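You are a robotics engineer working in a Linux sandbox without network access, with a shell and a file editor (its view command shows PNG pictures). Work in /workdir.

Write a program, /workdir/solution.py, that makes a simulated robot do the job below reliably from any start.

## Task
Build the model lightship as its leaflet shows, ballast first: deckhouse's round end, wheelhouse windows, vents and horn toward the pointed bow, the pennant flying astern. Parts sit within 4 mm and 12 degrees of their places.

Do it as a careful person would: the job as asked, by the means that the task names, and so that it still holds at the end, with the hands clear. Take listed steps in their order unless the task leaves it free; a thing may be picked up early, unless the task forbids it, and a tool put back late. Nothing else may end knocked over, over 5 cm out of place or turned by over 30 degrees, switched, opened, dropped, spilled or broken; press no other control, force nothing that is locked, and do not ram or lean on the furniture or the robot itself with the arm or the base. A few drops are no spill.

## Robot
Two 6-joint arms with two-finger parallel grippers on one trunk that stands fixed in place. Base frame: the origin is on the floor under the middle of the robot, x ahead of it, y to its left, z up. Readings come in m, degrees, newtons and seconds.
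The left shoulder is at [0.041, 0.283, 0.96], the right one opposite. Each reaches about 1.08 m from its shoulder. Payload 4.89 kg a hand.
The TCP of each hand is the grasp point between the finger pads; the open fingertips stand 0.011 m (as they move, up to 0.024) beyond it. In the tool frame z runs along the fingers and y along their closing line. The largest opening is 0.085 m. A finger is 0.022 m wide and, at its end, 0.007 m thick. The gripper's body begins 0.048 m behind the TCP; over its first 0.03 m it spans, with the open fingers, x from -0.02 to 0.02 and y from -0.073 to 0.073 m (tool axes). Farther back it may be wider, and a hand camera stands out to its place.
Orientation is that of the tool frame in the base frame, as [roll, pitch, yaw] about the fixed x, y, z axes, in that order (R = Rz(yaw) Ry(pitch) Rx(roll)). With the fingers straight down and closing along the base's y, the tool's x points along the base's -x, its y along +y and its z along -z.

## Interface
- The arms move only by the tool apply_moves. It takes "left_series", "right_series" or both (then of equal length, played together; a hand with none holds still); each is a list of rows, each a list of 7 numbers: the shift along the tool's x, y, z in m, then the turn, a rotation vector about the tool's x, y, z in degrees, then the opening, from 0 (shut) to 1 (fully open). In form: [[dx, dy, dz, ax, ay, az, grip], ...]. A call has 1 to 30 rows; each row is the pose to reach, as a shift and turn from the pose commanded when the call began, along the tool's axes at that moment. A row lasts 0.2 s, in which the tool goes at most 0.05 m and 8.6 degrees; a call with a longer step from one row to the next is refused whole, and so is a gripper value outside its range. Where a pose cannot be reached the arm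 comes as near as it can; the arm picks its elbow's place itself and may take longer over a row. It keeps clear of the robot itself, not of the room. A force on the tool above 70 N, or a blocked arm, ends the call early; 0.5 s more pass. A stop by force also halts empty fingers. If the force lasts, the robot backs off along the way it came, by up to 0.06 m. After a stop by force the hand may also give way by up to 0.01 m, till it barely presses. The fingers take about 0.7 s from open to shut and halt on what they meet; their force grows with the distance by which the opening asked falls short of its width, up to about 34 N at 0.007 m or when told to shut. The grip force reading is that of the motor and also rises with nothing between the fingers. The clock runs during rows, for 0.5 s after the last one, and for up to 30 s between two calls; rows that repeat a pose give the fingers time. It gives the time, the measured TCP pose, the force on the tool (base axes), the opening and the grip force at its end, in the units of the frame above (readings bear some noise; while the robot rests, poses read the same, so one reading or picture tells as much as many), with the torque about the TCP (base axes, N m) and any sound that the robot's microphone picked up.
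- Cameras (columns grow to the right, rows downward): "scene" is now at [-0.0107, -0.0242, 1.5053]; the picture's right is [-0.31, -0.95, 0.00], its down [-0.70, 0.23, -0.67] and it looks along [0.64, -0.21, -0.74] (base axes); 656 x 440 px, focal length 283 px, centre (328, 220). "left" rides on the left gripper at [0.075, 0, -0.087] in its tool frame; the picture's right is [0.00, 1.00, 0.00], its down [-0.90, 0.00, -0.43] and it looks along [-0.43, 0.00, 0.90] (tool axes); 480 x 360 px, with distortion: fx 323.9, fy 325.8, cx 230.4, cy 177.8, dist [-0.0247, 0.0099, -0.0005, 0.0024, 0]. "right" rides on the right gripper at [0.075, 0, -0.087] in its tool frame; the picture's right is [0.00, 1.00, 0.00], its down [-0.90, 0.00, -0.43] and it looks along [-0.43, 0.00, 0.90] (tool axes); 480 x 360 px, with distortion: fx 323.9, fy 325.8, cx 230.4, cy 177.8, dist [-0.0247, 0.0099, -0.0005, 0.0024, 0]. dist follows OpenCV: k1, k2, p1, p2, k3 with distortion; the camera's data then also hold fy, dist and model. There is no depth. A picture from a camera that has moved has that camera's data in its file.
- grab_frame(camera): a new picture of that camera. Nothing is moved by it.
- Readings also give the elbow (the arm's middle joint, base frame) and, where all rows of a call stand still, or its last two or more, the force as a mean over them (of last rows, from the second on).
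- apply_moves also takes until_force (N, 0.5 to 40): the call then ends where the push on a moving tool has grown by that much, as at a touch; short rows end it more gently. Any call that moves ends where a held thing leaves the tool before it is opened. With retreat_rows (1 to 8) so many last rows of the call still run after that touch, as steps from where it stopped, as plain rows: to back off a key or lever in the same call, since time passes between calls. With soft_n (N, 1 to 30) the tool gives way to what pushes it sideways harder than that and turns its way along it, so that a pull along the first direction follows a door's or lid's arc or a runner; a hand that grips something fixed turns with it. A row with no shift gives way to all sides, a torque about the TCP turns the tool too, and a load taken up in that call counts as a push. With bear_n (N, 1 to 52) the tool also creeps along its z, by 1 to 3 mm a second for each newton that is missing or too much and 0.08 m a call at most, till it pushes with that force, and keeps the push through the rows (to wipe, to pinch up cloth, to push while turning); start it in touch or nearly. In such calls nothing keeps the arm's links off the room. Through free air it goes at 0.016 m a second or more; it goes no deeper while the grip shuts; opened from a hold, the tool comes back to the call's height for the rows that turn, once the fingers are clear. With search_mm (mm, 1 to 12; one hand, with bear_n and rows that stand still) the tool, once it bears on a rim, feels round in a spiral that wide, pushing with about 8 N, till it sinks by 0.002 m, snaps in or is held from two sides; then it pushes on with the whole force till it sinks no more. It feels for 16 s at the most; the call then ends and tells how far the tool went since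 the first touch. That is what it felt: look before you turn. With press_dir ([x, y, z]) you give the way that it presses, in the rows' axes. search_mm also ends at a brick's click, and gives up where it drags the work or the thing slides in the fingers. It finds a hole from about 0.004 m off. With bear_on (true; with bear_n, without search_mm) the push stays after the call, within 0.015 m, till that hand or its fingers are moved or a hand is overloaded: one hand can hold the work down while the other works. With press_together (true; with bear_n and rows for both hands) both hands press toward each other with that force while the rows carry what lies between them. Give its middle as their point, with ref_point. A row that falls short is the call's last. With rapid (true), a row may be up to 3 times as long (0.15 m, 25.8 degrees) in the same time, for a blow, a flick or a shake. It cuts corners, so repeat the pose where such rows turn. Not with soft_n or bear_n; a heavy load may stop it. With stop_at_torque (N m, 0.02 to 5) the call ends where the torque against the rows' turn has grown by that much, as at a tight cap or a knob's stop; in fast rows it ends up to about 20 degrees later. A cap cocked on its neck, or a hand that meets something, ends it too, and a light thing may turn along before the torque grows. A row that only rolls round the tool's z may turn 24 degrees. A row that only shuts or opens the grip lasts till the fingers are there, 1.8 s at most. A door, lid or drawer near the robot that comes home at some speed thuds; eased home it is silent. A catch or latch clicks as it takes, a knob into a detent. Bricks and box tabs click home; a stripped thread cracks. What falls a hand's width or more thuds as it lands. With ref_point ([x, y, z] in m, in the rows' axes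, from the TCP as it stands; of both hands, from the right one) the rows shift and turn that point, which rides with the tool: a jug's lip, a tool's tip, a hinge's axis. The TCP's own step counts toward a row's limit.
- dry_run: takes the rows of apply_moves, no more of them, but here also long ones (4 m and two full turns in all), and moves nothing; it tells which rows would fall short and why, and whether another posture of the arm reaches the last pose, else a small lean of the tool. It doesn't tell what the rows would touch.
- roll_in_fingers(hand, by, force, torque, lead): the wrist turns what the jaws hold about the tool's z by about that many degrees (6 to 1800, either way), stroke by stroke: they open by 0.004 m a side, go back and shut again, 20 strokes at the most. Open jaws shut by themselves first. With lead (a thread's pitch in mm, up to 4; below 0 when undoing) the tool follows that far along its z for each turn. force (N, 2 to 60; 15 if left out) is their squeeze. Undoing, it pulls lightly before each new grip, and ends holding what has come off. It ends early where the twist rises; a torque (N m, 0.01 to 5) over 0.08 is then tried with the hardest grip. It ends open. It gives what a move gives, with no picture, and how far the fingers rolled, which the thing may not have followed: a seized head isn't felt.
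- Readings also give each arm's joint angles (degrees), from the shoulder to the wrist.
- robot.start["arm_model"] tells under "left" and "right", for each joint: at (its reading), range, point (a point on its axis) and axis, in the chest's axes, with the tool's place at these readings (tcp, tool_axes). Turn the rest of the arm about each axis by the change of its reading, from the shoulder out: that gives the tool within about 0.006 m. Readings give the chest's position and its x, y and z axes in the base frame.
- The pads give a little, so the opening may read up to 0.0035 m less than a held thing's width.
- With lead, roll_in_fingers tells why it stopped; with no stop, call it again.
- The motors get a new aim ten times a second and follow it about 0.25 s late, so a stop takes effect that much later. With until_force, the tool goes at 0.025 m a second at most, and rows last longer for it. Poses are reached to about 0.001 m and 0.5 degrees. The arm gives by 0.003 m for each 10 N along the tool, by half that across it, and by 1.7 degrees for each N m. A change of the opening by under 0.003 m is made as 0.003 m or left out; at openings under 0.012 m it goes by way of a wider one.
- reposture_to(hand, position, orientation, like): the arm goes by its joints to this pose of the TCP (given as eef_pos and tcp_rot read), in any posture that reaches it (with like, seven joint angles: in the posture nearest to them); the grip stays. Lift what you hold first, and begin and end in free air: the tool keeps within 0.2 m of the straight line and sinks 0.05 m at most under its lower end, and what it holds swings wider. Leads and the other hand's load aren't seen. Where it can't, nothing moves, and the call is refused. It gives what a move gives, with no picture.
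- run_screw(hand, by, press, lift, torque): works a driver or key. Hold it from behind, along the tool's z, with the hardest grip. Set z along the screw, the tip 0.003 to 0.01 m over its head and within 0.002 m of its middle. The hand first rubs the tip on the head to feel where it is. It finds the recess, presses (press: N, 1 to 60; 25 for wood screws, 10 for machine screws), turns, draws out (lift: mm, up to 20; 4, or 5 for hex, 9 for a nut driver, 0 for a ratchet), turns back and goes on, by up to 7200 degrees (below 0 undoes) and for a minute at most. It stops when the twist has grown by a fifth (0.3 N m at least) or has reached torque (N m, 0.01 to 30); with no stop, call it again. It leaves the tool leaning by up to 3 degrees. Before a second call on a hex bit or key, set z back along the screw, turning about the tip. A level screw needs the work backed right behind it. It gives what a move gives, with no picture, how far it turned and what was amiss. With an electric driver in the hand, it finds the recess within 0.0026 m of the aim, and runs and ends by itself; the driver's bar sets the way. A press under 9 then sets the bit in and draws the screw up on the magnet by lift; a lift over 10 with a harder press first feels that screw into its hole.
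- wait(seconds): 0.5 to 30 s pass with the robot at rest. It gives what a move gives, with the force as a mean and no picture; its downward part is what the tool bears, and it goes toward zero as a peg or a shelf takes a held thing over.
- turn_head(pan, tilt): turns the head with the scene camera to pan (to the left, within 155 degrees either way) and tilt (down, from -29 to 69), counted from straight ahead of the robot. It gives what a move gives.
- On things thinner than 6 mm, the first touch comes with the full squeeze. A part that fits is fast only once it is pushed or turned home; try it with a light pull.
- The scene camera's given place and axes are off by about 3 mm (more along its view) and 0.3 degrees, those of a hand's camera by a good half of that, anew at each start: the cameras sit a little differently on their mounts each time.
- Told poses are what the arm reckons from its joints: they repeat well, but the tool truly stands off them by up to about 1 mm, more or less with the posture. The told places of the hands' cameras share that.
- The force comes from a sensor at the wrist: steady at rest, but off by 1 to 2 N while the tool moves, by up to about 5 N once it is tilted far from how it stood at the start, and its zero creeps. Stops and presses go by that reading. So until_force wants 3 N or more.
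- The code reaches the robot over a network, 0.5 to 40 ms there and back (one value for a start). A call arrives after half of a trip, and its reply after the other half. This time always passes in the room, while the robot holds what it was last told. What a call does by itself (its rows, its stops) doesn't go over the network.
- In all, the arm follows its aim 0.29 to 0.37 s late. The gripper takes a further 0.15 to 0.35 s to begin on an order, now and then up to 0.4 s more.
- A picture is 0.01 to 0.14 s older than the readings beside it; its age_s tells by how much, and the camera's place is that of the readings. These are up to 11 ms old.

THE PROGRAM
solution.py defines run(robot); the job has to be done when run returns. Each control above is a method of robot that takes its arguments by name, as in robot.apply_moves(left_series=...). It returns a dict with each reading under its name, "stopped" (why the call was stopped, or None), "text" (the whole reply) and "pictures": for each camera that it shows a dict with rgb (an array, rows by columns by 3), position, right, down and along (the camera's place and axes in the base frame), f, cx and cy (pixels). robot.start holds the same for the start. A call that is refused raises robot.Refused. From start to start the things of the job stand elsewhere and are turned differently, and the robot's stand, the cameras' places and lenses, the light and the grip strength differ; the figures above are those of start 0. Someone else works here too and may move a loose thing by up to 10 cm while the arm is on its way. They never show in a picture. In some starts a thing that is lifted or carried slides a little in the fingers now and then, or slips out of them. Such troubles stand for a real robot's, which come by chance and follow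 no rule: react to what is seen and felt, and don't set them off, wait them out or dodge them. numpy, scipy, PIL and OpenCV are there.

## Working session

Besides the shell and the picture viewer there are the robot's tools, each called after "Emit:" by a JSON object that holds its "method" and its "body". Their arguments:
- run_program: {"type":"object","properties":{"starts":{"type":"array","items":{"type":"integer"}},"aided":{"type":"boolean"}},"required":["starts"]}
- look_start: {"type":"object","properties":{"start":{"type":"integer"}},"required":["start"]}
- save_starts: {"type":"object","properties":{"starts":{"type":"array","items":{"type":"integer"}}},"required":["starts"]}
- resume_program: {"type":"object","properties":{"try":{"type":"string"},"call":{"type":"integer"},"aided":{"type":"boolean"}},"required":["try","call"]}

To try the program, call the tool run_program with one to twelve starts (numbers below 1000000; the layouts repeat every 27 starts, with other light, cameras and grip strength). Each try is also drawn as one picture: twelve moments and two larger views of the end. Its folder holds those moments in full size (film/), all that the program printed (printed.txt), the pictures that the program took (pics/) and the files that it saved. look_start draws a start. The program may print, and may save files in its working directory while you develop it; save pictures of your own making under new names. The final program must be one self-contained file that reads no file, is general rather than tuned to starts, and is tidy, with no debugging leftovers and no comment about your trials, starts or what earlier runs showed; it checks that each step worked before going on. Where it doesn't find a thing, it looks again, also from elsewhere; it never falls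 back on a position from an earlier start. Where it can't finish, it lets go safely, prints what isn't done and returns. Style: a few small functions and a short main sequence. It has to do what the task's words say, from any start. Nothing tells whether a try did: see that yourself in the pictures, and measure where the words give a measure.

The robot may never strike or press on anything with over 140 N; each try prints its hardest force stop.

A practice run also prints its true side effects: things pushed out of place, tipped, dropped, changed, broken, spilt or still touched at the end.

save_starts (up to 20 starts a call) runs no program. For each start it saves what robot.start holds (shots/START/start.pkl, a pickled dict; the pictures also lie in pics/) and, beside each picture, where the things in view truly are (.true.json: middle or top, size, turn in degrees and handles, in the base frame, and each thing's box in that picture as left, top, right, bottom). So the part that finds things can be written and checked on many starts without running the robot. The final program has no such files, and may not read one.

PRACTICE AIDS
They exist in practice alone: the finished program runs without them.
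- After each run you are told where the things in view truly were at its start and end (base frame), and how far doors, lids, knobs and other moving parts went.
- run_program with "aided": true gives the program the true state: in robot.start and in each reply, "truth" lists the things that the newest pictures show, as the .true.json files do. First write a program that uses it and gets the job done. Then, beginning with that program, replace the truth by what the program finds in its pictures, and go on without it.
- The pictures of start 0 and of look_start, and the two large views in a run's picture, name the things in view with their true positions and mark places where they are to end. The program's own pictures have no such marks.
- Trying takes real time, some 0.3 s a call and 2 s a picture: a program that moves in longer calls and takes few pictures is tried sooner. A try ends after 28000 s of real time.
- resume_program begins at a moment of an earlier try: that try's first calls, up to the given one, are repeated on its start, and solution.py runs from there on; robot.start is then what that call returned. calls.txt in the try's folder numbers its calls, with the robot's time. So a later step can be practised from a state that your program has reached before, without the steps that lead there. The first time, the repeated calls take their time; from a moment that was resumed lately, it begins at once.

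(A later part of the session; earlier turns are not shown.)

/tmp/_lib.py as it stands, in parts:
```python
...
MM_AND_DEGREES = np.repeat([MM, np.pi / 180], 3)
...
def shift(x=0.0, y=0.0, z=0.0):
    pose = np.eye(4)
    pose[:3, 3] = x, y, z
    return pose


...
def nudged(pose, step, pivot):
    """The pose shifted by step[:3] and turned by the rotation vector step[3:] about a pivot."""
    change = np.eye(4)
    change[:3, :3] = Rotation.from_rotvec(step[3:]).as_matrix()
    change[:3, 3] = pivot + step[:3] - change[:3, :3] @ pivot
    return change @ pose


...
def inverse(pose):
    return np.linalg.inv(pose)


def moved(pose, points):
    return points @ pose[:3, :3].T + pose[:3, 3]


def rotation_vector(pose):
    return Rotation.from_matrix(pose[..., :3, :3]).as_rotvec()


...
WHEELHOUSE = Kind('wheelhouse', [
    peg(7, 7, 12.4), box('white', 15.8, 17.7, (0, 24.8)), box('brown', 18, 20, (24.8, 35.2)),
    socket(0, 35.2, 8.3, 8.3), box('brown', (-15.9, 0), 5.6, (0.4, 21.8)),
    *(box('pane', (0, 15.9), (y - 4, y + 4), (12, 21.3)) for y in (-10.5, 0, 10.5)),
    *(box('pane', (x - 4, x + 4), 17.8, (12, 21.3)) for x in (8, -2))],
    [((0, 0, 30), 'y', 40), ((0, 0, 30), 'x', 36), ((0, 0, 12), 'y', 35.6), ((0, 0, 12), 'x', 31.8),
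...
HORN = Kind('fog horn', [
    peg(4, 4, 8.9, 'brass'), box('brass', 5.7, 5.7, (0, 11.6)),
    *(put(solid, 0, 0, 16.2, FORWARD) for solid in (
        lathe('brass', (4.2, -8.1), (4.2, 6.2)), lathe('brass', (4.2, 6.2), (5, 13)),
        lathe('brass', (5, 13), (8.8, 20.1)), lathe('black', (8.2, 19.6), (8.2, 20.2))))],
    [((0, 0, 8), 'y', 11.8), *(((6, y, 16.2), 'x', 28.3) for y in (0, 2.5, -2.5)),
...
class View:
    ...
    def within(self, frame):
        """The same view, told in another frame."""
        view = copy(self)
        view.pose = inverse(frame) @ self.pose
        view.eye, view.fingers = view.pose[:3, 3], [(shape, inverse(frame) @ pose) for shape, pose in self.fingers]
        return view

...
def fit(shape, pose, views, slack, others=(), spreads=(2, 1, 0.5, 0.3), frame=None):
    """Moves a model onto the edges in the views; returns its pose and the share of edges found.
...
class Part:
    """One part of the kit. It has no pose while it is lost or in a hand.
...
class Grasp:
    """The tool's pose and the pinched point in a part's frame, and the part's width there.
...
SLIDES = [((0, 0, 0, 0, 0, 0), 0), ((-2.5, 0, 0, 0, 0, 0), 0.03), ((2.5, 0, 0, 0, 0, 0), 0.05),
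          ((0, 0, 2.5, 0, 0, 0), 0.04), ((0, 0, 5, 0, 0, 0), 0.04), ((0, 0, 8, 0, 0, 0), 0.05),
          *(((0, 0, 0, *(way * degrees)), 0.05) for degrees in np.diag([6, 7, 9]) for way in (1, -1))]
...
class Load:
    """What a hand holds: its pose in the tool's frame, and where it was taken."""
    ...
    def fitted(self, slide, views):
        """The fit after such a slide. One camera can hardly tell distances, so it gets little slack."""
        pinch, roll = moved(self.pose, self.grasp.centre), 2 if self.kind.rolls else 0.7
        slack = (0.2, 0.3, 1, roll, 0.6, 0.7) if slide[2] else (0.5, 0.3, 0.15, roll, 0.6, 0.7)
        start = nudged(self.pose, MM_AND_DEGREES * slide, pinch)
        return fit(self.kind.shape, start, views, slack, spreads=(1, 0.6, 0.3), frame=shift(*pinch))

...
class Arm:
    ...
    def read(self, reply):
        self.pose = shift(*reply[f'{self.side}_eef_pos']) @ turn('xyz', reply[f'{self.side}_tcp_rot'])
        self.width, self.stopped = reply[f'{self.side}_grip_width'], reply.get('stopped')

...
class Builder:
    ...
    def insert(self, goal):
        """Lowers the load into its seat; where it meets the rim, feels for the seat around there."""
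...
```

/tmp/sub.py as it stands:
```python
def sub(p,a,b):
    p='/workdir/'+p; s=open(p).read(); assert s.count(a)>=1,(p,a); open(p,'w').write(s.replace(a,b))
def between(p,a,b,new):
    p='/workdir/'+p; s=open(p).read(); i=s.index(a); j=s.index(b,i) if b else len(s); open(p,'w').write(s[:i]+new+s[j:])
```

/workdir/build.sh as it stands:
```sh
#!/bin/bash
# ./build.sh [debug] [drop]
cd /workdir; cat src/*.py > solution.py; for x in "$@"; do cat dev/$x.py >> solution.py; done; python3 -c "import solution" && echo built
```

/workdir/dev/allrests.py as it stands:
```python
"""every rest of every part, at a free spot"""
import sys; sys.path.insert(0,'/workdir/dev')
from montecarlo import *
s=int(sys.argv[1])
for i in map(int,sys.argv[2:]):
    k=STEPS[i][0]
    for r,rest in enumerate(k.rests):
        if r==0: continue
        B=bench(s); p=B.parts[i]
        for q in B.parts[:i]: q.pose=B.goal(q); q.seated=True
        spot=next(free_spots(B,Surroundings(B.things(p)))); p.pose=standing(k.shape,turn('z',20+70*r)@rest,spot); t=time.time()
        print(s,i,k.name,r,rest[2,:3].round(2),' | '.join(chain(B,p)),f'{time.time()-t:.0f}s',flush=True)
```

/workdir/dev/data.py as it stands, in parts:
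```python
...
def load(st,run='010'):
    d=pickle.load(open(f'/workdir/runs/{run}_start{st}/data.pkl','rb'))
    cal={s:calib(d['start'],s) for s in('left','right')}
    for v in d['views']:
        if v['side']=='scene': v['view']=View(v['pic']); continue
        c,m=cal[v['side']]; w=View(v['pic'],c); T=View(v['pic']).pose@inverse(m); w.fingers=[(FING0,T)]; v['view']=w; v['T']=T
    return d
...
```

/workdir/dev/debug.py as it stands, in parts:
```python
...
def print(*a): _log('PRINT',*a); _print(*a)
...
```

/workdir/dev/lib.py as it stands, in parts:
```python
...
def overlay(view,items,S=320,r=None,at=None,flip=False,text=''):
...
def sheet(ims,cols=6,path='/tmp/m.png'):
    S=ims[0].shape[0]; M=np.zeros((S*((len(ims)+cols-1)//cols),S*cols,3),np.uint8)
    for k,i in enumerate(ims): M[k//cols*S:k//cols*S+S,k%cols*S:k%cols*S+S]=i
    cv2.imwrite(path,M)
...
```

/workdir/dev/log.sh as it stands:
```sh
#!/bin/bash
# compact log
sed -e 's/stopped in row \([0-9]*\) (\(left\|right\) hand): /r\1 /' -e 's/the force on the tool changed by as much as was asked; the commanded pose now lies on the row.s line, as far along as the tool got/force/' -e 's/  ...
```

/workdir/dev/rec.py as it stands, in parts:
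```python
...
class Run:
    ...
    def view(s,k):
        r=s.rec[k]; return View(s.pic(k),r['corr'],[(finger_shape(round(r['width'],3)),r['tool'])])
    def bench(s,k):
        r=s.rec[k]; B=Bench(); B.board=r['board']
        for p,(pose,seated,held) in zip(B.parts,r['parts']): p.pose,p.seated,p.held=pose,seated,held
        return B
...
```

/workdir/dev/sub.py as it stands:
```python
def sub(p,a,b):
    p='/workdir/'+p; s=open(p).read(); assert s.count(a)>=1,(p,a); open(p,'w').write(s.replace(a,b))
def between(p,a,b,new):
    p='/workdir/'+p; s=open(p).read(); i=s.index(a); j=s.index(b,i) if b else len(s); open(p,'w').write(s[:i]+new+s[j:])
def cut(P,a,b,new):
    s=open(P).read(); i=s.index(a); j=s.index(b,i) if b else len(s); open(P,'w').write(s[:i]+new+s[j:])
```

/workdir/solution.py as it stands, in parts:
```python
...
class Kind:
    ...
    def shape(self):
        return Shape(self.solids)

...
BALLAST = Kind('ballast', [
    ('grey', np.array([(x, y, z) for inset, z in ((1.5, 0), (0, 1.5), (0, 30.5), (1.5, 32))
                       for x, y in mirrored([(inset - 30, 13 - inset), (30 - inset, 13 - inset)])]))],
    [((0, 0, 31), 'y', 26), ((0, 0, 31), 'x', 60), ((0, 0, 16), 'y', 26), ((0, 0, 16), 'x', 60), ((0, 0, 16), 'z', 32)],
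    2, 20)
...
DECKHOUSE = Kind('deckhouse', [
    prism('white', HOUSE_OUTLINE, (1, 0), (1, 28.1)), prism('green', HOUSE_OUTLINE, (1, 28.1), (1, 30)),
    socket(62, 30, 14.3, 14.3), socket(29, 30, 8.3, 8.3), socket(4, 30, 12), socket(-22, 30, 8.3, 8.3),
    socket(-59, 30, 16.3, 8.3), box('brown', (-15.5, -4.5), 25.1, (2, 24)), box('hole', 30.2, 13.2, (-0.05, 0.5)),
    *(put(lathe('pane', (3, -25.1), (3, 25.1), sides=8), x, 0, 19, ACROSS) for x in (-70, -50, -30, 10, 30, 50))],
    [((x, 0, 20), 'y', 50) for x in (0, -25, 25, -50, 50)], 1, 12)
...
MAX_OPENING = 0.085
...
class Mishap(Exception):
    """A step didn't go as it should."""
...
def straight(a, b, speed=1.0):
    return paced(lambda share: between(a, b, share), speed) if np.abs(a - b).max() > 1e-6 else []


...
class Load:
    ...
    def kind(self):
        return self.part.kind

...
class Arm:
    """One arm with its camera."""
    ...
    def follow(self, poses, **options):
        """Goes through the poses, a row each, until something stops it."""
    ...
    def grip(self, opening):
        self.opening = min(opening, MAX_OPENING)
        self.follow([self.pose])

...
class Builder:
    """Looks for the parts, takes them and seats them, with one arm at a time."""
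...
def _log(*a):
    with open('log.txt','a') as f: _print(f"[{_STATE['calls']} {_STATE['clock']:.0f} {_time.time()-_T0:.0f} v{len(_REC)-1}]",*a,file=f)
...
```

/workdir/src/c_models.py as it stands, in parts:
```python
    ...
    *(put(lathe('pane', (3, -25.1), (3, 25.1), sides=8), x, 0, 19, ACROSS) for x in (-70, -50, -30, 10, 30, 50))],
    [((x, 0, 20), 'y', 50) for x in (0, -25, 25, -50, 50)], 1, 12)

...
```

```bash
cd /workdir; export OMP_NUM_THREADS=1; dev/log.sh 030_start256 130 | awk '/v71\]/,/v83\]/' | grep -v MISS | cut -c1-130; cat > /tmp/t1.py <<'EOF'
import sys; sys.path.insert(0,'/workdir/dev')
from rec import *
R=Run('030_start256'); ims=[]
for k in (72,):
    B=R.bench(72); ims.append(overlay(R.view(k),[(HORN.shape,B.parts[7].pose)],S=320,r=60,text=str(k)))
for k in (73,74,82):
    B=R.bench(k+1); r=R.rec[k]; L=r['load'] if k!=74 else R.rec[75]['load']; ims.append(overlay(R.view(k),[(HORN.shape,r['tool']@L),(WHEELHOUSE.shape,B.parts[6].pose)],S=320,r=70,text=str(k)))
sheet(ims,4); print(R.rec[73]['load'].round(4)*[1,1,1,1000]); print(R.rec[82]['load'].round(4)*[1,1,1,1000])
EOF
python3 /tmp/t1.py
```

```text
[325 610 1469 v71] board e0.77 [-0.1 -0.1 -0.8]mm [0. -0. -0.]d
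[325 610 1471 v71] search fog horn q1.00 c2.6 e0.73 at [-10.2 -175.3 10. ] tilt 44
[325 610 1472 v71] PLAN fog horn L cost 8.3 (grasp 4.0 w12) lean 14,30 tilt 44 from [-10.2 -175.3 10.2] 1s
[329 619 1486 v72] pregrasp q1.02 e0.76 [-0.4 0. 0.1]mm [0.1 -0.3 0.4]d
[333 625 1502 v72] taken w11.9
[339 633 1525 v74] load mid [-4.8 -0.1 0.8] rot [-0.1 10.1 -0.6] e0.77/0.78
[339 633 1525 v74] host e0.83 [0.7 -0.6 0.7]mm [-0. 0.1 -0.1]d
[344 641 1551 v75] load mid [-0.3 -0.1 0. ] rot [-0.4 0.4 0.2] e0.73/0.74
[349 647 1573 v76] load mid [-0.4 0.2 -0. ] rot [0. 0.1 -0. ] e0.73/0.74
[354 653 1596 v77] load mid [0.3 -0.2 -0. ] rot [0.4 -0.1 -0.1] e0.72/0.72
[359 659 1619 v78] load mid [0.2 0.2 0.1] rot [-0.2 0.4 0. ] e0.75/0.74
[364 666 1642 v79] load mid [-0.2 -0.3 -0. ] rot [-0. 0.1 0. ] e0.73/0.74
[369 672 1665 v80] load mid [-0.1 0.2 -0. ] rot [0.2 -0. -0.3] e0.73/0.74
[372 678 1696 v80] stop: r8 force [-0.7, -0.8, -0.2] | 
[375 680 1705 v81] load mid [0. -0.1 -0. ] rot [-0.3 0. 0.1] e0.76/0.76
[378 686 1734 v81] stop: r8 force [-0.8, -1.2, 0.4] | 
[381 689 1743 v82] load mid [0.2 0.2 0. ] rot [0.3 0.1 -0.2] e0.74/0.74
[384 695 1786 v82] stop: r8 force [0.0, -1.8, 0.4] | 
[384 695 1786 v82] lower [1.1 -0. 2.5]mm [0.2 -0.1 0.1]d
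[388 700 1816 v83] seated fog horn [-0. -0.8 0.9]mm [1. -0.2 0.1]d e0.73/0.51
[[  -0.87    0.     -0.5    11.2 ]
 [   0.      1.      0.      0.  ]
 [   0.5     0.     -0.87   27.4 ]
 [   0.      0.      0.   1000.  ]]
[[  -0.75    0.01   -0.66    6.5 ]
 [   0.01    1.      0.     -0.2 ]
 [   0.66   -0.01   -0.75   26.4 ]
 [   0.      0.      0.   1000.  ]]
```

View /tmp/m.png

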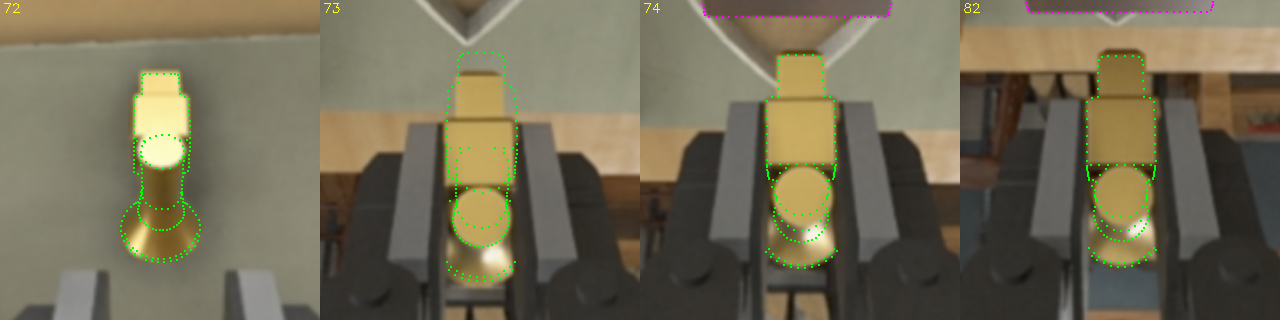

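```bash
cd /workdir; export OMP_NUM_THREADS=1; cat > /tmp/t1.py <<'EOF'
import sys; sys.path.insert(0,'/workdir/dev')
from rec import *
R=Run('030_start256'); L=R.rec[73]['load']; vs=[R.view(k).within(R.rec[k]['tool']) for k in (73,74,74)]
pinch=moved(L,np.array([0,0,.008])); out=[]
for x,z,r in product((0,-2.5,-5,-7),(-6,-3,0,3),(-7,0,7,14)):
    s=nudged(L,MM_AND_DEGREES*(x,0,z,0,r,0),pinch); p,e=fit(HORN.shape,s,vs,(1,.3,1,.7,2,.7),spreads=(1,.6,.3),frame=shift(*pinch))
    out.append((e,(moved(p,np.array([0,0,.008]))-pinch)*1000,np.degrees(rotation_vector(p@inverse(L))),p))
out.sort(key=lambda o:-o[0])
for o in out[:24:2]: print(round(o[0],3),o[1],o[2])
ld=Load(Part(HORN,None,None),L,Grasp(None,np.array([0,0,.008]),.0118,0),None)
for it in range(3):
    fs=[ld.fitted(s,vs) for s,_ in SLIDES]; print(np.array([e for _,e in fs])); b=np.argmax([e-d for (_,e),(_,d) in zip(fs,SLIDES)]); ld.pose=fs[b][0]; print(b,(moved(ld.pose,np.array([0,0,.008]))-pinch)*1000,np.degrees(rotation_vector(ld.pose@inverse(L))))
sheet([overlay(vs[1],[(HORN.shape,p)],S=400,r=55) for p in (out[0][3],ld.pose)],2)
EOF
python3 /tmp/t1.py; cat dev/loadtest.py
```

```text
0.782 [-5.59 -0.11  0.19] [ 0.   10.11 -0.33]
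0.776 [-5.32 -0.14 -0.24] [-0.18 10.26 -0.38]
0.775 [-2.18 -0.22 -5.3 ] [ 0.1  14.1   0.06]
0.774 [-2.41 -0.22 -4.84] [ 0.01 13.56  0.03]
0.773 [-5.66 -0.15  0.22] [ 0.15 10.14 -0.21]
0.772 [-3.81 -0.2  -3.25] [-0.06 13.53 -0.08]
0.771 [-4.05 -0.19 -2.23] [-0.08 11.77 -0.14]
0.77 [-5.25 -0.17 -0.62] [-0.02 11.26 -0.25]
0.769 [-4.41 -0.2  -2.58] [-0.11 13.51 -0.13]
0.766 [-6.11 -0.1   1.08] [ 0.08  9.26 -0.5 ]
0.761 [-6.27 -0.13  1.37] [ 0.22  8.9  -0.3 ]
0.72 [-5.64 -0.23  1.43] [-0.04 20.    0.28]
[0.57 0.61 0.39 0.56 0.36 0.34 0.51 0.51 0.5  0.55 0.45 0.48]
1 [-3.28 -0.18  0.02] [-0.    0.25 -0.18]
[0.62 0.62 0.58 0.59 0.6  0.4  0.58 0.62 0.77 0.61 0.6  0.57]
8 [-5.21 -0.12 -0.04] [-0.    9.28 -0.48]
[0.77 0.77 0.77 0.77 0.78 0.48 0.74 0.75 0.73 0.66 0.67 0.68]
0 [-5.44 -0.14 -0.04] [-0.15 10.14 -0.56]
"""re-measures every first in-hand pair with the present code; prints those that differ from the run's"""
import sys; sys.path.insert(0,'/workdir/dev')
from rec import *
n=0
for name in sys.argv[1:]:
    R=Run(name)
    for kind,_,_,ks,i in takes(R):
        if not ks or 'aim' not in R.rec[ks[0]]['tag']: continue
        ks=[k for k in ks if 'aim' in R.rec[k]['tag']]; r=R.rec[ks[0]]; nom=r['load']
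        g=min(grasps(kind),key=lambda g:np.abs(g.pose@nom-np.eye(4))[:3,:3].sum()*.1+length((g.pose@nom)[:3,3])+abs(g.width-r['width']))
        vs=[R.view(k).within(R.rec[k]['tool']) for k in ks+ks[-1:]]; out=[]; full=list(SLIDES)
        for m in (10,12):
            SLIDES[:]=full[:m]; L=Load(R.bench(ks[0]).parts[i],nom,g,None)
            try: L.measure(vs)
            except Mishap: pass
            out.append(L.pose)
        SLIDES[:]=full; n+=1
        if not np.allclose(*out): print(name,ks,kind.name,[np.degrees(rotation_vector(p@inverse(nom))).round(1) for p in out],L.fitted((0,)*6,vs)[1],flush=True)
print(n)
```

View /tmp/m.png

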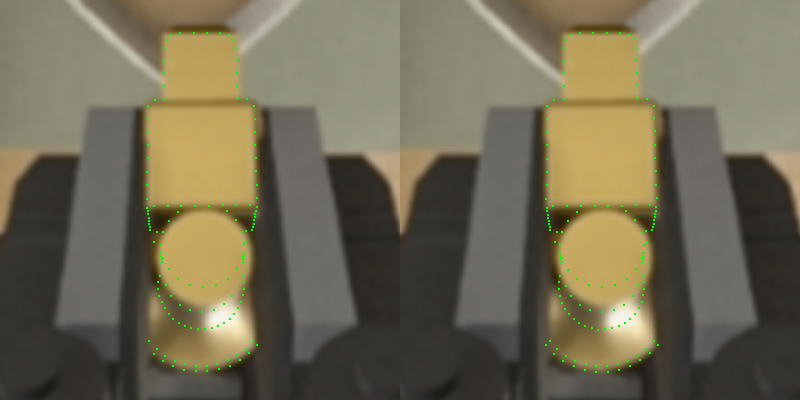

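```bash
cd /workdir; export OMP_NUM_THREADS=1; cat dev/montecarlo.py; cat > /tmp/e.py <<'EOF'
exec(open('/workdir/dev/sub.py').read())
sub('src/c_models.py',"""    [((x, 0, 20), 'y', 50) for x in (0, -25, 25, -50, 50)], 1, 12)""","""    [((x, 0, 20), 'y', 50) for x in (0, -25, 25, -50, 50)] + [((x, y, 15), 'z', 30) for x in (50, -50) for y in (12, -12)],
    1, 12)""")
EOF
python3 /tmp/e.py; (timeout 560 python3 dev/allrests.py 25 1 > /tmp/a1.txt &  timeout 560 python3 dev/allrests.py 10 1 > /tmp/a2.txt; wait); cat /tmp/a1.txt /tmp/a2.txt
```

```text
import sys,time; sys.path.insert(0,'/workdir/dev')
from plantest import *
def case(seed):
    rng=np.random.default_rng(seed)
    while True:
        s=int(rng.integers(27)); B=bench(s); i=seed%15; p=B.parts[i]
        if p.pose is None: continue
        for q in B.parts[:i]: q.pose=B.goal(q); q.seated=True
        ob=Obstacles(B.things(p)[2:]); k=p.kind
        rests=k.rests[1:]; h=np.array([moved(r,k.shape.centre_of_mass)[2]-moved(r,k.shape.corners)[:,2].min() for r in rests]); w=h**-3
        for _ in range(30):
            r=int(rng.choice(len(rests),p=w/w.sum())); a=rng.random()*6.283; d=np.array([np.cos(a),np.sin(a),0]); R=turn('z',rng.random()*360)@rests[r]
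            for dist in np.arange(rng.uniform(.015,.05),0,-.002):
                c=p.centre+d*dist; l=moved(inverse(B.board),c)*1000
                if l[1]<-228 or l[0]>505: continue
                c[2]=B.board[2,3]-(.006 if abs(l[0])>420 or l[1]<-200 else 0)
                pose=standing(k.shape,R,c)
                if ob.gap(moved(pose,k.shape.skin),.01)>0 and Obstacles(B.fixtures()[:2]).gap(moved(pose,k.shape.skin),.01)>-.0005:
                    p.pose=pose; return s,B,p,r+1,ob.gap(moved(pose,k.shape.skin),.05)
def chain(B,p):
    out=[]
    for hop in range(5):
        t0=time.time(); pl,fin=plan_step(B,p)
        if not pl: out.append('NONE'); break
        out.append(f"{'LR'[pl.sign<0]}{pl.cost:.1f} w{pl.grasp.width*1000:.0f}/{angle((pl.source@pl.grasp.pose)[:3,2],-UP):.0f},{angle((pl.goal@pl.grasp.pose)[:3,2],-UP):.0f}"+('' if fin else f' t{angle(pl.goal[:3,2],UP):.0f}'))
        if fin: break
        p.pose=shift(z=0 if upright(pl.goal) else -LEEWAY)@pl.goal; p.stops+=1
    else: out.append('NONE-LOOP')
    return out
if __name__=='__main__':
    for seed in map(int,sys.argv[1:]):
        s,B,p,r,gap=case(seed); t=time.time()
        head=f"{seed} L{s} {p.kind.name} rest{r} up{p.pose[2,:3].round(1).tolist()} at {(moved(inverse(B.board),p.centre)[:2]*1000).round().astype(int).tolist()} gap {gap*1000:.0f}"
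        print(head,' | '.join(chain(B,p)),f'{time.time()-t:.0f}s',flush=True)
25 1 deckhouse 1 [ 0.  0. -1.] L7.8 w50/15,75 t90 | L6.8 w50/45,45 13s
25 1 deckhouse 2 [0. 1. 0.] L6.7 w30/45,45 t90 | R4.9 w50/45,45 10s
25 1 deckhouse 3 [ 0. -1.  0.] L6.9 w30/45,45 t90 | L4.8 w50/45,45 11s
25 1 deckhouse 4 [1. 0. 0.] R5.2 w50/45,45 0s
25 1 deckhouse 5 [-1. -0.  0.] R1.8 w50/0,0 t90 | L5.0 w50/45,45 5s
10 1 deckhouse 1 [ 0.  0. -1.] R8.9 w50/45,45 t90 | L5.2 w50/60,30 13s
10 1 deckhouse 2 [0. 1. 0.] R7.4 w30/30,60 t90 | R5.0 w50/45,45 11s
10 1 deckhouse 3 [ 0. -1.  0.] R7.4 w30/30,60 t90 | R5.0 w50/45,45 12s
10 1 deckhouse 4 [1. 0. 0.] R6.6 w50/45,45 0s
10 1 deckhouse 5 [-1. -0.  0.] L2.1 w50/0,0 t90 | L4.9 w50/45,45 4s
```

```bash
cd /workdir; cat dev/drop.py; cat > dev/tumble.py <<'EOF'


# ======== the fingers open at some row of the first carry of chosen parts
_rng=None; _done=set(); _MAX=25
_go3=Arm.go
def _go4(s,poses,**k):
    global _rng
    import sys
    if _rng is None: _rng=np.random.default_rng(int(s.robot.start['pictures']['scene']['rgb'].sum()))
    if s.load and sys._getframe(1).f_code.co_name=='travel' and s.load.part not in _done and s.load.kind in _WHICH:
        _done.add(s.load.part); n=int(_rng.integers(2,9)); _go3(s,poses[:n])
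        _log('PRINT DROP',s.load.kind.name,n,moved(inverse(_STATE['b'].bench.board)@s.pose@s.load.pose,s.load.kind.shape.middle)*1000)
        s.opening=min(MAX_OPENING,s.width+.02); s.follow(poses[n:n+3] or [s.pose]); s.follow(straight(s.pose,shift(z=.03)@s.pose)); s.grip(0)
        raise Mishap('dropped')
    _go3(s,poses,**k)
Arm.go=_go4
EOF
./build.sh debug tumble; cat >> solution.py <<'EOF'
_WHICH=[BALLAST,DECKHOUSE]
_seat=Builder.seat
def _seat2(s,part):
    if part.kind not in _WHICH: raise SystemError('enough')
    _seat(s,part)
Builder.seat=_seat2
EOF
```

```text
# ======== practice: open the fingers once after each first lift
_MAX=60
_DROPPED=set()
_take=Builder.take
def _take_and_drop(s,part,plan,sights):
    _take(s,part,plan,sights)
    if part not in _DROPPED and part.kind is not DECKHOUSE:
        _DROPPED.add(part); arm=s.arm; rng=np.random.default_rng(_STATE['calls'])
        for _ in range(30):
            to=nudged(arm.pose,np.append(rng.normal(0,.014,3)*(1,1,0),rng.normal(0,.2,3)),moved(arm.pose,.02*UP))
            y=moved(inverse(s.bench.board)@to@arm.load.pose,part.kind.shape.middle)[1]
            if y<-.185: to=shift(*(s.bench.board[:3,1]*(-.185-y)+.004*UP))@to
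            if arm.reaches(to) and min(arm.gap(between(arm.pose,to,k),s.obstacles()) for k in(.3,.6,1))>.003:
                arm.slide(to); break
        arm.grip(arm.width+.012)
        raise Mishap('DROPPED on purpose')
Builder.take=_take_and_drop
_attempt=Builder.attempt
def _go_on(s,name,step,*a):
    if name=='review': raise Stuck('no review')
    try: return _attempt(s,name,step,*a)
    except Stuck as e:
        print('STUCK',e)
        if not a or any(p.host is a[0] for p in s.bench.parts): raise
Builder.attempt=_go_on
_ps=plan_step
def plan_step(b,p):
    pl,f=_ps(b,p)
    if pl is None: raise Stuck('no plan')
    return pl,f
built
```

Emit:
{"method": "run_program", "body": {"starts": [301,302,303,304,305,306], "aided": true}}

```text
start 301: the program ran to its end; ended at 314 s after 161 calls; force stops 0; side effects: none; picture: runs/031_start301/film.png
truly, at the start (base frame, m): ballast block middle [0.581, 0.323, 0.762], turned -25.0 degrees; deckhouse middle [0.847, -0.344, 0.761], turned -85.0 degrees; blue pennant middle [0.586, 0.121, 0.777], turned 116.0 degrees; skylight middle [0.619, 0.224, 0.762], turned -179.0 degrees; mast middle [0.652, 0.341, 0.814], turned -85.0 degrees; lifeboat middle [0.624, 0.022, 0.762], turned 112.0 degrees; cowl vent middle [0.705, -0.001, 0.77], turned -180.0 degrees; ship funnel middle [0.786, -0.414, 0.782], turned 13.0 degrees; cowl vent middle [0.663, -0.38, 0.753], turned -84.0 degrees; wheelhouse middle [0.945, -0.355, 0.77], turned 46.0 degrees; mast middle [0.712, -0.407, 0.815], turned -85.0 degrees; fog horn middle [0.652, -0.269, 0.756], turned 5.0 degrees; windlass middle [0.601, -0.12, 0.758], turned 80.0 degrees; masthead lantern middle [0.88, 0.321, 0.764], turned 30.0 degrees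; masthead lantern middle [0.694, 0.27, 0.764], turned 108.0 degrees; lightship hull middle [0.801, -0.019, 0.791], turned -85.0 degrees
truly, at the end (base frame, m): ballast block middle [0.802, -0.019, 0.822], turned -85.0 degrees; deckhouse middle [0.801, -0.019, 0.841], turned -85.0 degrees; blue pennant middle [0.586, 0.121, 0.777], turned 116.0 degrees; skylight middle [0.61, 0.193, 0.762], turned 169.0 degrees; mast middle [0.652, 0.34, 0.814], turned -85.0 degrees; lifeboat middle [0.624, 0.022, 0.762], turned 112.0 degrees; cowl vent middle [0.705, -0.001, 0.77], turned -180.0 degrees; windlass middle [0.601, -0.12, 0.758], turned 80.0 degrees; masthead lantern middle [0.88, 0.321, 0.764], turned 30.0 degrees; masthead lantern middle [0.694, 0.27, 0.764], turned 108.0 degrees; lightship hull middle [0.801, -0.019, 0.791], turned -85.0 degrees; lightship project board middle [0.861, -0.014, 0.753], turned -85.0 degrees; lightship leaflet middle [1.017, -0.001, 0.879], turned -85.0 degrees
ballast: dropped
deckhouse: dropped
enough

start 302: the program ran to its end; ended at 386 s after 195 calls; force stops 0; side effects: none; picture: runs/031_start302/film.png
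truly, at the start (base frame, m): ballast block middle [0.866, 0.367, 0.762], turned -62.0 degrees; deckhouse middle [0.779, -0.303, 0.761], turned 121.0 degrees; blue pennant middle [0.674, 0.386, 0.783], turned -91.0 degrees; skylight middle [0.5, 0.443, 0.756], turned 113.0 degrees; mast middle [0.593, 0.443, 0.814], turned -84.0 degrees; lifeboat middle [0.649, 0.298, 0.754], turned -72.0 degrees; cowl vent middle [0.556, 0.073, 0.77], turned -19.0 degrees; ship funnel middle [0.735, -0.188, 0.782], turned 110.0 degrees; cowl vent middle [0.532, 0.128, 0.764], turned -74.0 degrees; wheelhouse middle [0.872, -0.249, 0.77], turned 143.0 degrees; mast middle [0.669, -0.303, 0.815], turned -84.0 degrees; fog horn middle [0.791, -0.158, 0.756], turned 60.0 degrees; windlass middle [0.627, -0.187, 0.764], turned -10.0 degrees; masthead lantern middle [0.864, 0.461, 0.764], turned -52.0 degrees; masthead lantern middle [0.529, 0.342, 0.764], turned 65.0 degrees; lightship hull middle [0.75, 0.087, 0.791], turned -84.0 degrees
truly, at the end (base frame, m): ballast block middle [0.751, 0.087, 0.822], turned -84.0 degrees; deckhouse middle [0.751, 0.086, 0.841], turned -84.0 degrees; blue pennant middle [0.674, 0.386, 0.783], turned -91.0 degrees; skylight middle [0.5, 0.443, 0.756], turned 113.0 degrees; mast middle [0.594, 0.443, 0.814], turned -84.0 degrees; lifeboat middle [0.649, 0.298, 0.753], turned -72.0 degrees; cowl vent middle [0.556, 0.073, 0.77], turned -19.0 degrees; ship funnel middle [0.735, -0.188, 0.782], turned 110.0 degrees; cowl vent middle [0.532, 0.128, 0.764], turned -74.0 degrees; wheelhouse middle [0.872, -0.249, 0.77], turned 143.0 degrees; mast middle [0.669, -0.303, 0.815], turned -84.0 degrees; windlass middle [0.627, -0.187, 0.764], turned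 -10.0 degrees; masthead lantern middle [0.864, 0.461, 0.764], turned -52.0 degrees; masthead lantern middle [0.529, 0.342, 0.764], turned 65.0 degrees; lightship hull middle [0.75, 0.087, 0.791], turned -84.0 degrees; lightship project board middle [0.81, 0.093, 0.753], turned -84.0 degrees
ballast: dropped
deckhouse: dropped
enough

start 303: the program ran to its end; ended at 389 s after 209 calls; force stops 0; side effects: none; picture: runs/031_start303/film.png
truly, at the start (base frame, m): ballast block middle [0.768, 0.334, 0.762], turned -12.0 degrees; deckhouse middle [0.901, -0.32, 0.761], turned 71.0 degrees; blue pennant middle [0.567, 0.413, 0.783], turned 1.0 degrees; skylight middle [0.737, -0.005, 0.76], turned -162.0 degrees; mast middle [0.654, 0.431, 0.814], turned -84.0 degrees; lifeboat middle [0.619, 0.077, 0.762], turned -47.0 degrees; cowl vent middle [0.724, 0.093, 0.77], turned 149.0 degrees; ship funnel middle [0.68, -0.315, 0.782], turned 102.0 degrees; cowl vent middle [0.782, -0.254, 0.771], turned -141.0 degrees; wheelhouse middle [0.801, -0.301, 0.77], turned 89.0 degrees; mast middle [0.739, -0.314, 0.815], turned -84.0 degrees; fog horn middle [0.679, -0.207, 0.756], turned -9.0 degrees; windlass middle [0.66, -0.034, 0.764], turned -108.0 degrees; masthead lantern middle [0.697, 0.364, 0.764], turned -155.0 degrees; masthead lantern middle [0.875, 0.387, 0.764], turned -9.0 degrees; lightship hull middle [0.815, 0.077, 0.791], turned -84.0 degrees
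truly, at the end (base frame, m): ballast block middle [0.815, 0.077, 0.822], turned 96.0 degrees; deckhouse middle [0.815, 0.076, 0.841], turned -83.0 degrees; blue pennant middle [0.567, 0.412, 0.783], turned 1.0 degrees; skylight middle [0.737, -0.005, 0.76], turned -162.0 degrees; mast middle [0.655, 0.431, 0.814], turned -84.0 degrees; lifeboat middle [0.619, 0.077, 0.762], turned -47.0 degrees; cowl vent middle [0.724, 0.093, 0.77], turned 149.0 degrees; windlass middle [0.66, -0.034, 0.764], turned -108.0 degrees; masthead lantern middle [0.697, 0.364, 0.764], turned -155.0 degrees; masthead lantern middle [0.875, 0.387, 0.764], turned -9.0 degrees; lightship hull middle [0.815, 0.077, 0.791], turned -84.0 degrees; lightship project board middle [0.875, 0.084, 0.753], turned -84.0 degrees; lightship leaflet middle [1.03, 0.101, 0.879], turned -84.0 degrees
ballast: dropped
ballast: the left arm stopped short: stopped in row 5 (left hand): the held thing left the tool; the commanded pose is now the measured one
deckhouse: dropped
enough

start 304: the program ran to its end; ended at 300 s after 159 calls; force stops 0; side effects: none; picture: runs/031_start304/film.png
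truly, at the start (base frame, m): ballast block middle [0.766, 0.353, 0.762], turned 133.0 degrees; deckhouse middle [0.851, -0.3, 0.761], turned 55.0 degrees; blue pennant middle [0.641, 0.401, 0.783], turned -75.0 degrees; skylight middle [0.508, 0.435, 0.756], turned 78.0 degrees; mast middle [0.599, 0.447, 0.814], turned -84.0 degrees; lifeboat middle [0.584, 0.188, 0.762], turned 76.0 degrees; cowl vent middle [0.828, 0.263, 0.77], turned 104.0 degrees; ship funnel middle [0.72, -0.298, 0.782], turned 180.0 degrees; cowl vent middle [0.85, -0.027, 0.771], turned 60.0 degrees; wheelhouse middle [0.714, -0.216, 0.77], turned 50.0 degrees; mast middle [0.673, -0.299, 0.815], turned -84.0 degrees; fog horn middle [0.597, -0.229, 0.756], turned 135.0 degrees; windlass middle [0.845, -0.16, 0.765], turned -95.0 degrees; masthead lantern middle [0.849, 0.342, 0.764], turned 53.0 degrees; masthead lantern middle [0.553, 0.345, 0.764], turned -73.0 degrees; blue child t-shirt middle [0.682, 0.636, 0.762], its own corners (two of the hem, then the upper outer ends) [[0.634, 0.608, 0.743], [0.685, 0.643, 0.742], [0.72, 0.578, 0.741], [0.627, 0.746, 0.741]], the middle of its top edge [0.724, 0.676, 0.742], 22% lying open
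truly, at the end (base frame, m): ballast block middle [0.755, 0.091, 0.822], turned 96.0 degrees; deckhouse middle [0.755, 0.091, 0.841], turned -84.0 degrees; blue pennant middle [0.641, 0.401, 0.783], turned -75.0 degrees; skylight middle [0.508, 0.435, 0.756], turned 78.0 degrees; mast middle [0.599, 0.447, 0.814], turned -84.0 degrees; lifeboat middle [0.584, 0.188, 0.762], turned 76.0 degrees; cowl vent middle [0.828, 0.263, 0.77], turned 104.0 degrees; ship funnel middle [0.72, -0.298, 0.782], turned 180.0 degrees; cowl vent middle [0.85, -0.027, 0.771], turned 60.0 degrees; wheelhouse middle [0.714, -0.216, 0.77], turned 50.0 degrees; mast middle [0.673, -0.299, 0.815], turned -84.0 degrees; fog horn middle [0.597, -0.229, 0.756], turned 135.0 degrees; windlass middle [0.866, -0.157, 0.759], turned -90.0 degrees; masthead lantern middle [0.849, 0.342, 0.764], turned 53.0 degrees; masthead lantern middle [0.553, 0.345, 0.764], turned -73.0 degrees; lightship hull middle [0.755, 0.091, 0.791], turned -84.0 degrees
ballast: dropped
deckhouse: dropped
enough

start 305: the program ran to its end; ended at 349 s after 190 calls; force stops 0; side effects: none; picture: runs/031_start305/film.png
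truly, at the start (base frame, m): ballast block middle [0.904, 0.392, 0.762], turned 174.0 degrees; deckhouse middle [0.859, -0.309, 0.761], turned -90.0 degrees; blue pennant middle [0.561, 0.474, 0.783], turned 164.0 degrees; skylight middle [0.674, 0.405, 0.762], turned 100.0 degrees; mast middle [0.627, 0.441, 0.814], turned -86.0 degrees; lifeboat middle [0.607, 0.243, 0.762], turned -21.0 degrees; cowl vent middle [0.677, 0.072, 0.77], turned -81.0 degrees; ship funnel middle [0.857, -0.025, 0.782], turned 80.0 degrees; cowl vent middle [0.559, 0.283, 0.77], turned -86.0 degrees; wheelhouse middle [0.924, -0.177, 0.77], turned -4.0 degrees; mast middle [0.679, -0.307, 0.815], turned -86.0 degrees; fog horn middle [0.745, -0.302, 0.756], turned -117.0 degrees; windlass middle [0.625, -0.174, 0.764], turned -43.0 degrees; masthead lantern middle [0.724, 0.354, 0.764], turned -136.0 degrees; masthead lantern middle [0.847, 0.324, 0.764], turned 127.0 degrees; blue child t-shirt middle [0.716, 0.628, 0.762], its own corners (two of the hem, then the upper outer ends) [[0.668, 0.601, 0.743], [0.72, 0.634, 0.742], [0.753, 0.568, 0.741], [0.665, 0.74, 0.741]], the middle of its top edge [0.76, 0.666, 0.742], 22% lying open
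truly, at the end (base frame, m): ballast block middle [0.861, 0.297, 0.762], turned -171.0 degrees; deckhouse middle [0.859, -0.309, 0.761], turned -90.0 degrees; blue pennant middle [0.561, 0.474, 0.783], turned 164.0 degrees; skylight middle [0.674, 0.405, 0.762], turned 100.0 degrees; mast middle [0.627, 0.441, 0.814], turned -86.0 degrees; lifeboat middle [0.607, 0.243, 0.762], turned -21.0 degrees; cowl vent middle [0.677, 0.072, 0.77], turned -81.0 degrees; ship funnel middle [0.857, -0.025, 0.782], turned 80.0 degrees; cowl vent middle [0.559, 0.283, 0.77], turned -86.0 degrees; wheelhouse middle [0.924, -0.177, 0.77], turned -4.0 degrees; mast middle [0.679, -0.307, 0.815], turned -86.0 degrees; fog horn middle [0.745, -0.302, 0.756], turned -117.0 degrees; windlass middle [0.625, -0.174, 0.764], turned -43.0 degrees; masthead lantern middle [0.724, 0.354, 0.764], turned -136.0 degrees; masthead lantern middle [0.847, 0.324, 0.764], turned 127.0 degrees
ballast: dropped
Giving up: the ballast is not to be found.
Not in place: ballast, deckhouse, cowl vent, cowl vent, lifeboat, funnel, wheelhouse, fog horn, pennant, windlass, skylight, mast, mast, lantern, lantern.

start 306: the program ran to its end; ended at 319 s after 165 calls; force stops 0; side effects: none; picture: runs/031_start306/film.png
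truly, at the start (base frame, m): ballast block middle [0.882, 0.204, 0.762], turned 179.0 degrees; deckhouse middle [0.859, -0.4, 0.761], turned 43.0 degrees; blue pennant middle [0.87, 0.252, 0.783], turned -100.0 degrees; skylight middle [0.596, 0.128, 0.762], turned 20.0 degrees; mast middle [0.666, 0.277, 0.814], turned -91.0 degrees; lifeboat middle [0.688, -0.073, 0.762], turned -104.0 degrees; cowl vent middle [0.592, -0.014, 0.77], turned 37.0 degrees; ship funnel middle [0.579, -0.161, 0.782], turned 76.0 degrees; cowl vent middle [0.593, -0.239, 0.77], turned 177.0 degrees; wheelhouse middle [0.594, -0.292, 0.77], turned 121.0 degrees; mast middle [0.646, -0.473, 0.815], turned -91.0 degrees; fog horn middle [0.562, -0.393, 0.75], turned -9.0 degrees; windlass middle [0.68, -0.2, 0.764], turned 1.0 degrees; masthead lantern middle [0.573, 0.23, 0.758], turned -156.0 degrees; masthead lantern middle [0.57, 0.34, 0.752], turned 50.0 degrees; lightship hull middle [0.776, -0.096, 0.791], turned -91.0 degrees
truly, at the end (base frame, m): ballast block middle [0.776, -0.096, 0.822], turned 88.0 degrees; deckhouse middle [0.776, -0.096, 0.841], turned -91.0 degrees; blue pennant middle [0.87, 0.252, 0.783], turned -100.0 degrees; skylight middle [0.596, 0.128, 0.762], turned 20.0 degrees; mast middle [0.666, 0.277, 0.814], turned -92.0 degrees; lifeboat middle [0.688, -0.073, 0.762], turned -104.0 degrees; cowl vent middle [0.592, -0.014, 0.77], turned 37.0 degrees; ship funnel middle [0.579, -0.161, 0.782], turned 76.0 degrees; cowl vent middle [0.593, -0.239, 0.77], turned 177.0 degrees; windlass middle [0.68, -0.2, 0.764], turned 1.0 degrees; masthead lantern middle [0.573, 0.23, 0.758], turned -156.0 degrees; masthead lantern middle [0.57, 0.34, 0.752],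 turned 50.0 degrees; lightship hull middle [0.776, -0.096, 0.791], turned -92.0 degrees; lightship project board middle [0.836, -0.097, 0.753], turned -91.0 degrees; lightship leaflet middle [0.993, -0.101, 0.879], turned -91.0 degrees
ballast: dropped
deckhouse: dropped
enough
```

```bash
cd /workdir; ls; wc -l src/*.py; cat build.sh; ls runs | tail -10; cat dev/log.sh dev/odd.sh; dev/log.sh runs/031_start305 | tail -60
```

```text
build.sh
dev
pics
runs
shots
solution.py
src
start0
tab.py
   92 src/a_geometry.py
  144 src/b_shapes.py
  172 src/c_models.py
  122 src/d_vision.py
  168 src/e_search.py
  171 src/f_bench.py
   49 src/g_kinematics.py
   74 src/h_hand.py
  240 src/i_plan.py
  207 src/j_arm.py
  331 src/k_job.py
 1770 total
#!/bin/bash
# ./build.sh [debug] [drop]
cd /workdir; cat src/*.py > solution.py; for x in "$@"; do cat dev/$x.py >> solution.py; done; python3 -c "import solution" && echo built
030_start258
030_start262
030_start279
030_start280
031_start301
031_start302
031_start303
031_start304
031_start305
031_start306
#!/bin/bash
# compact log
sed -e 's/stopped in row \([0-9]*\) (\(left\|right\) hand): /r\1 /' -e 's/the force on the tool changed by as much as was asked; the commanded pose now lies on the row.s line, as far along as the tool got/force/' -e 's/  */ /g' -e 's/\[ /[/g' /workdir/runs/$1/log.txt | cut -c1-${2:-200}
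#!/bin/bash
# only what is out of the ordinary, with the plan that it belongs to
for n in "$@"; do d=$(ls -d /workdir/runs/*start$n | tail -1); echo "== $n"
/workdir/dev/log.sh $(basename $d) 150 | awk '/PLAN/{plan=$0} /MISS|PRINT|NOT SEATED|CHECK|LACK|lost|REVIEW|ROUGH|SHORT|stop:/{if(plan){print plan; plan=""} print}'; donesed: can't read /workdir/runs/runs/031_start305/log.txt: No such file or directory
```

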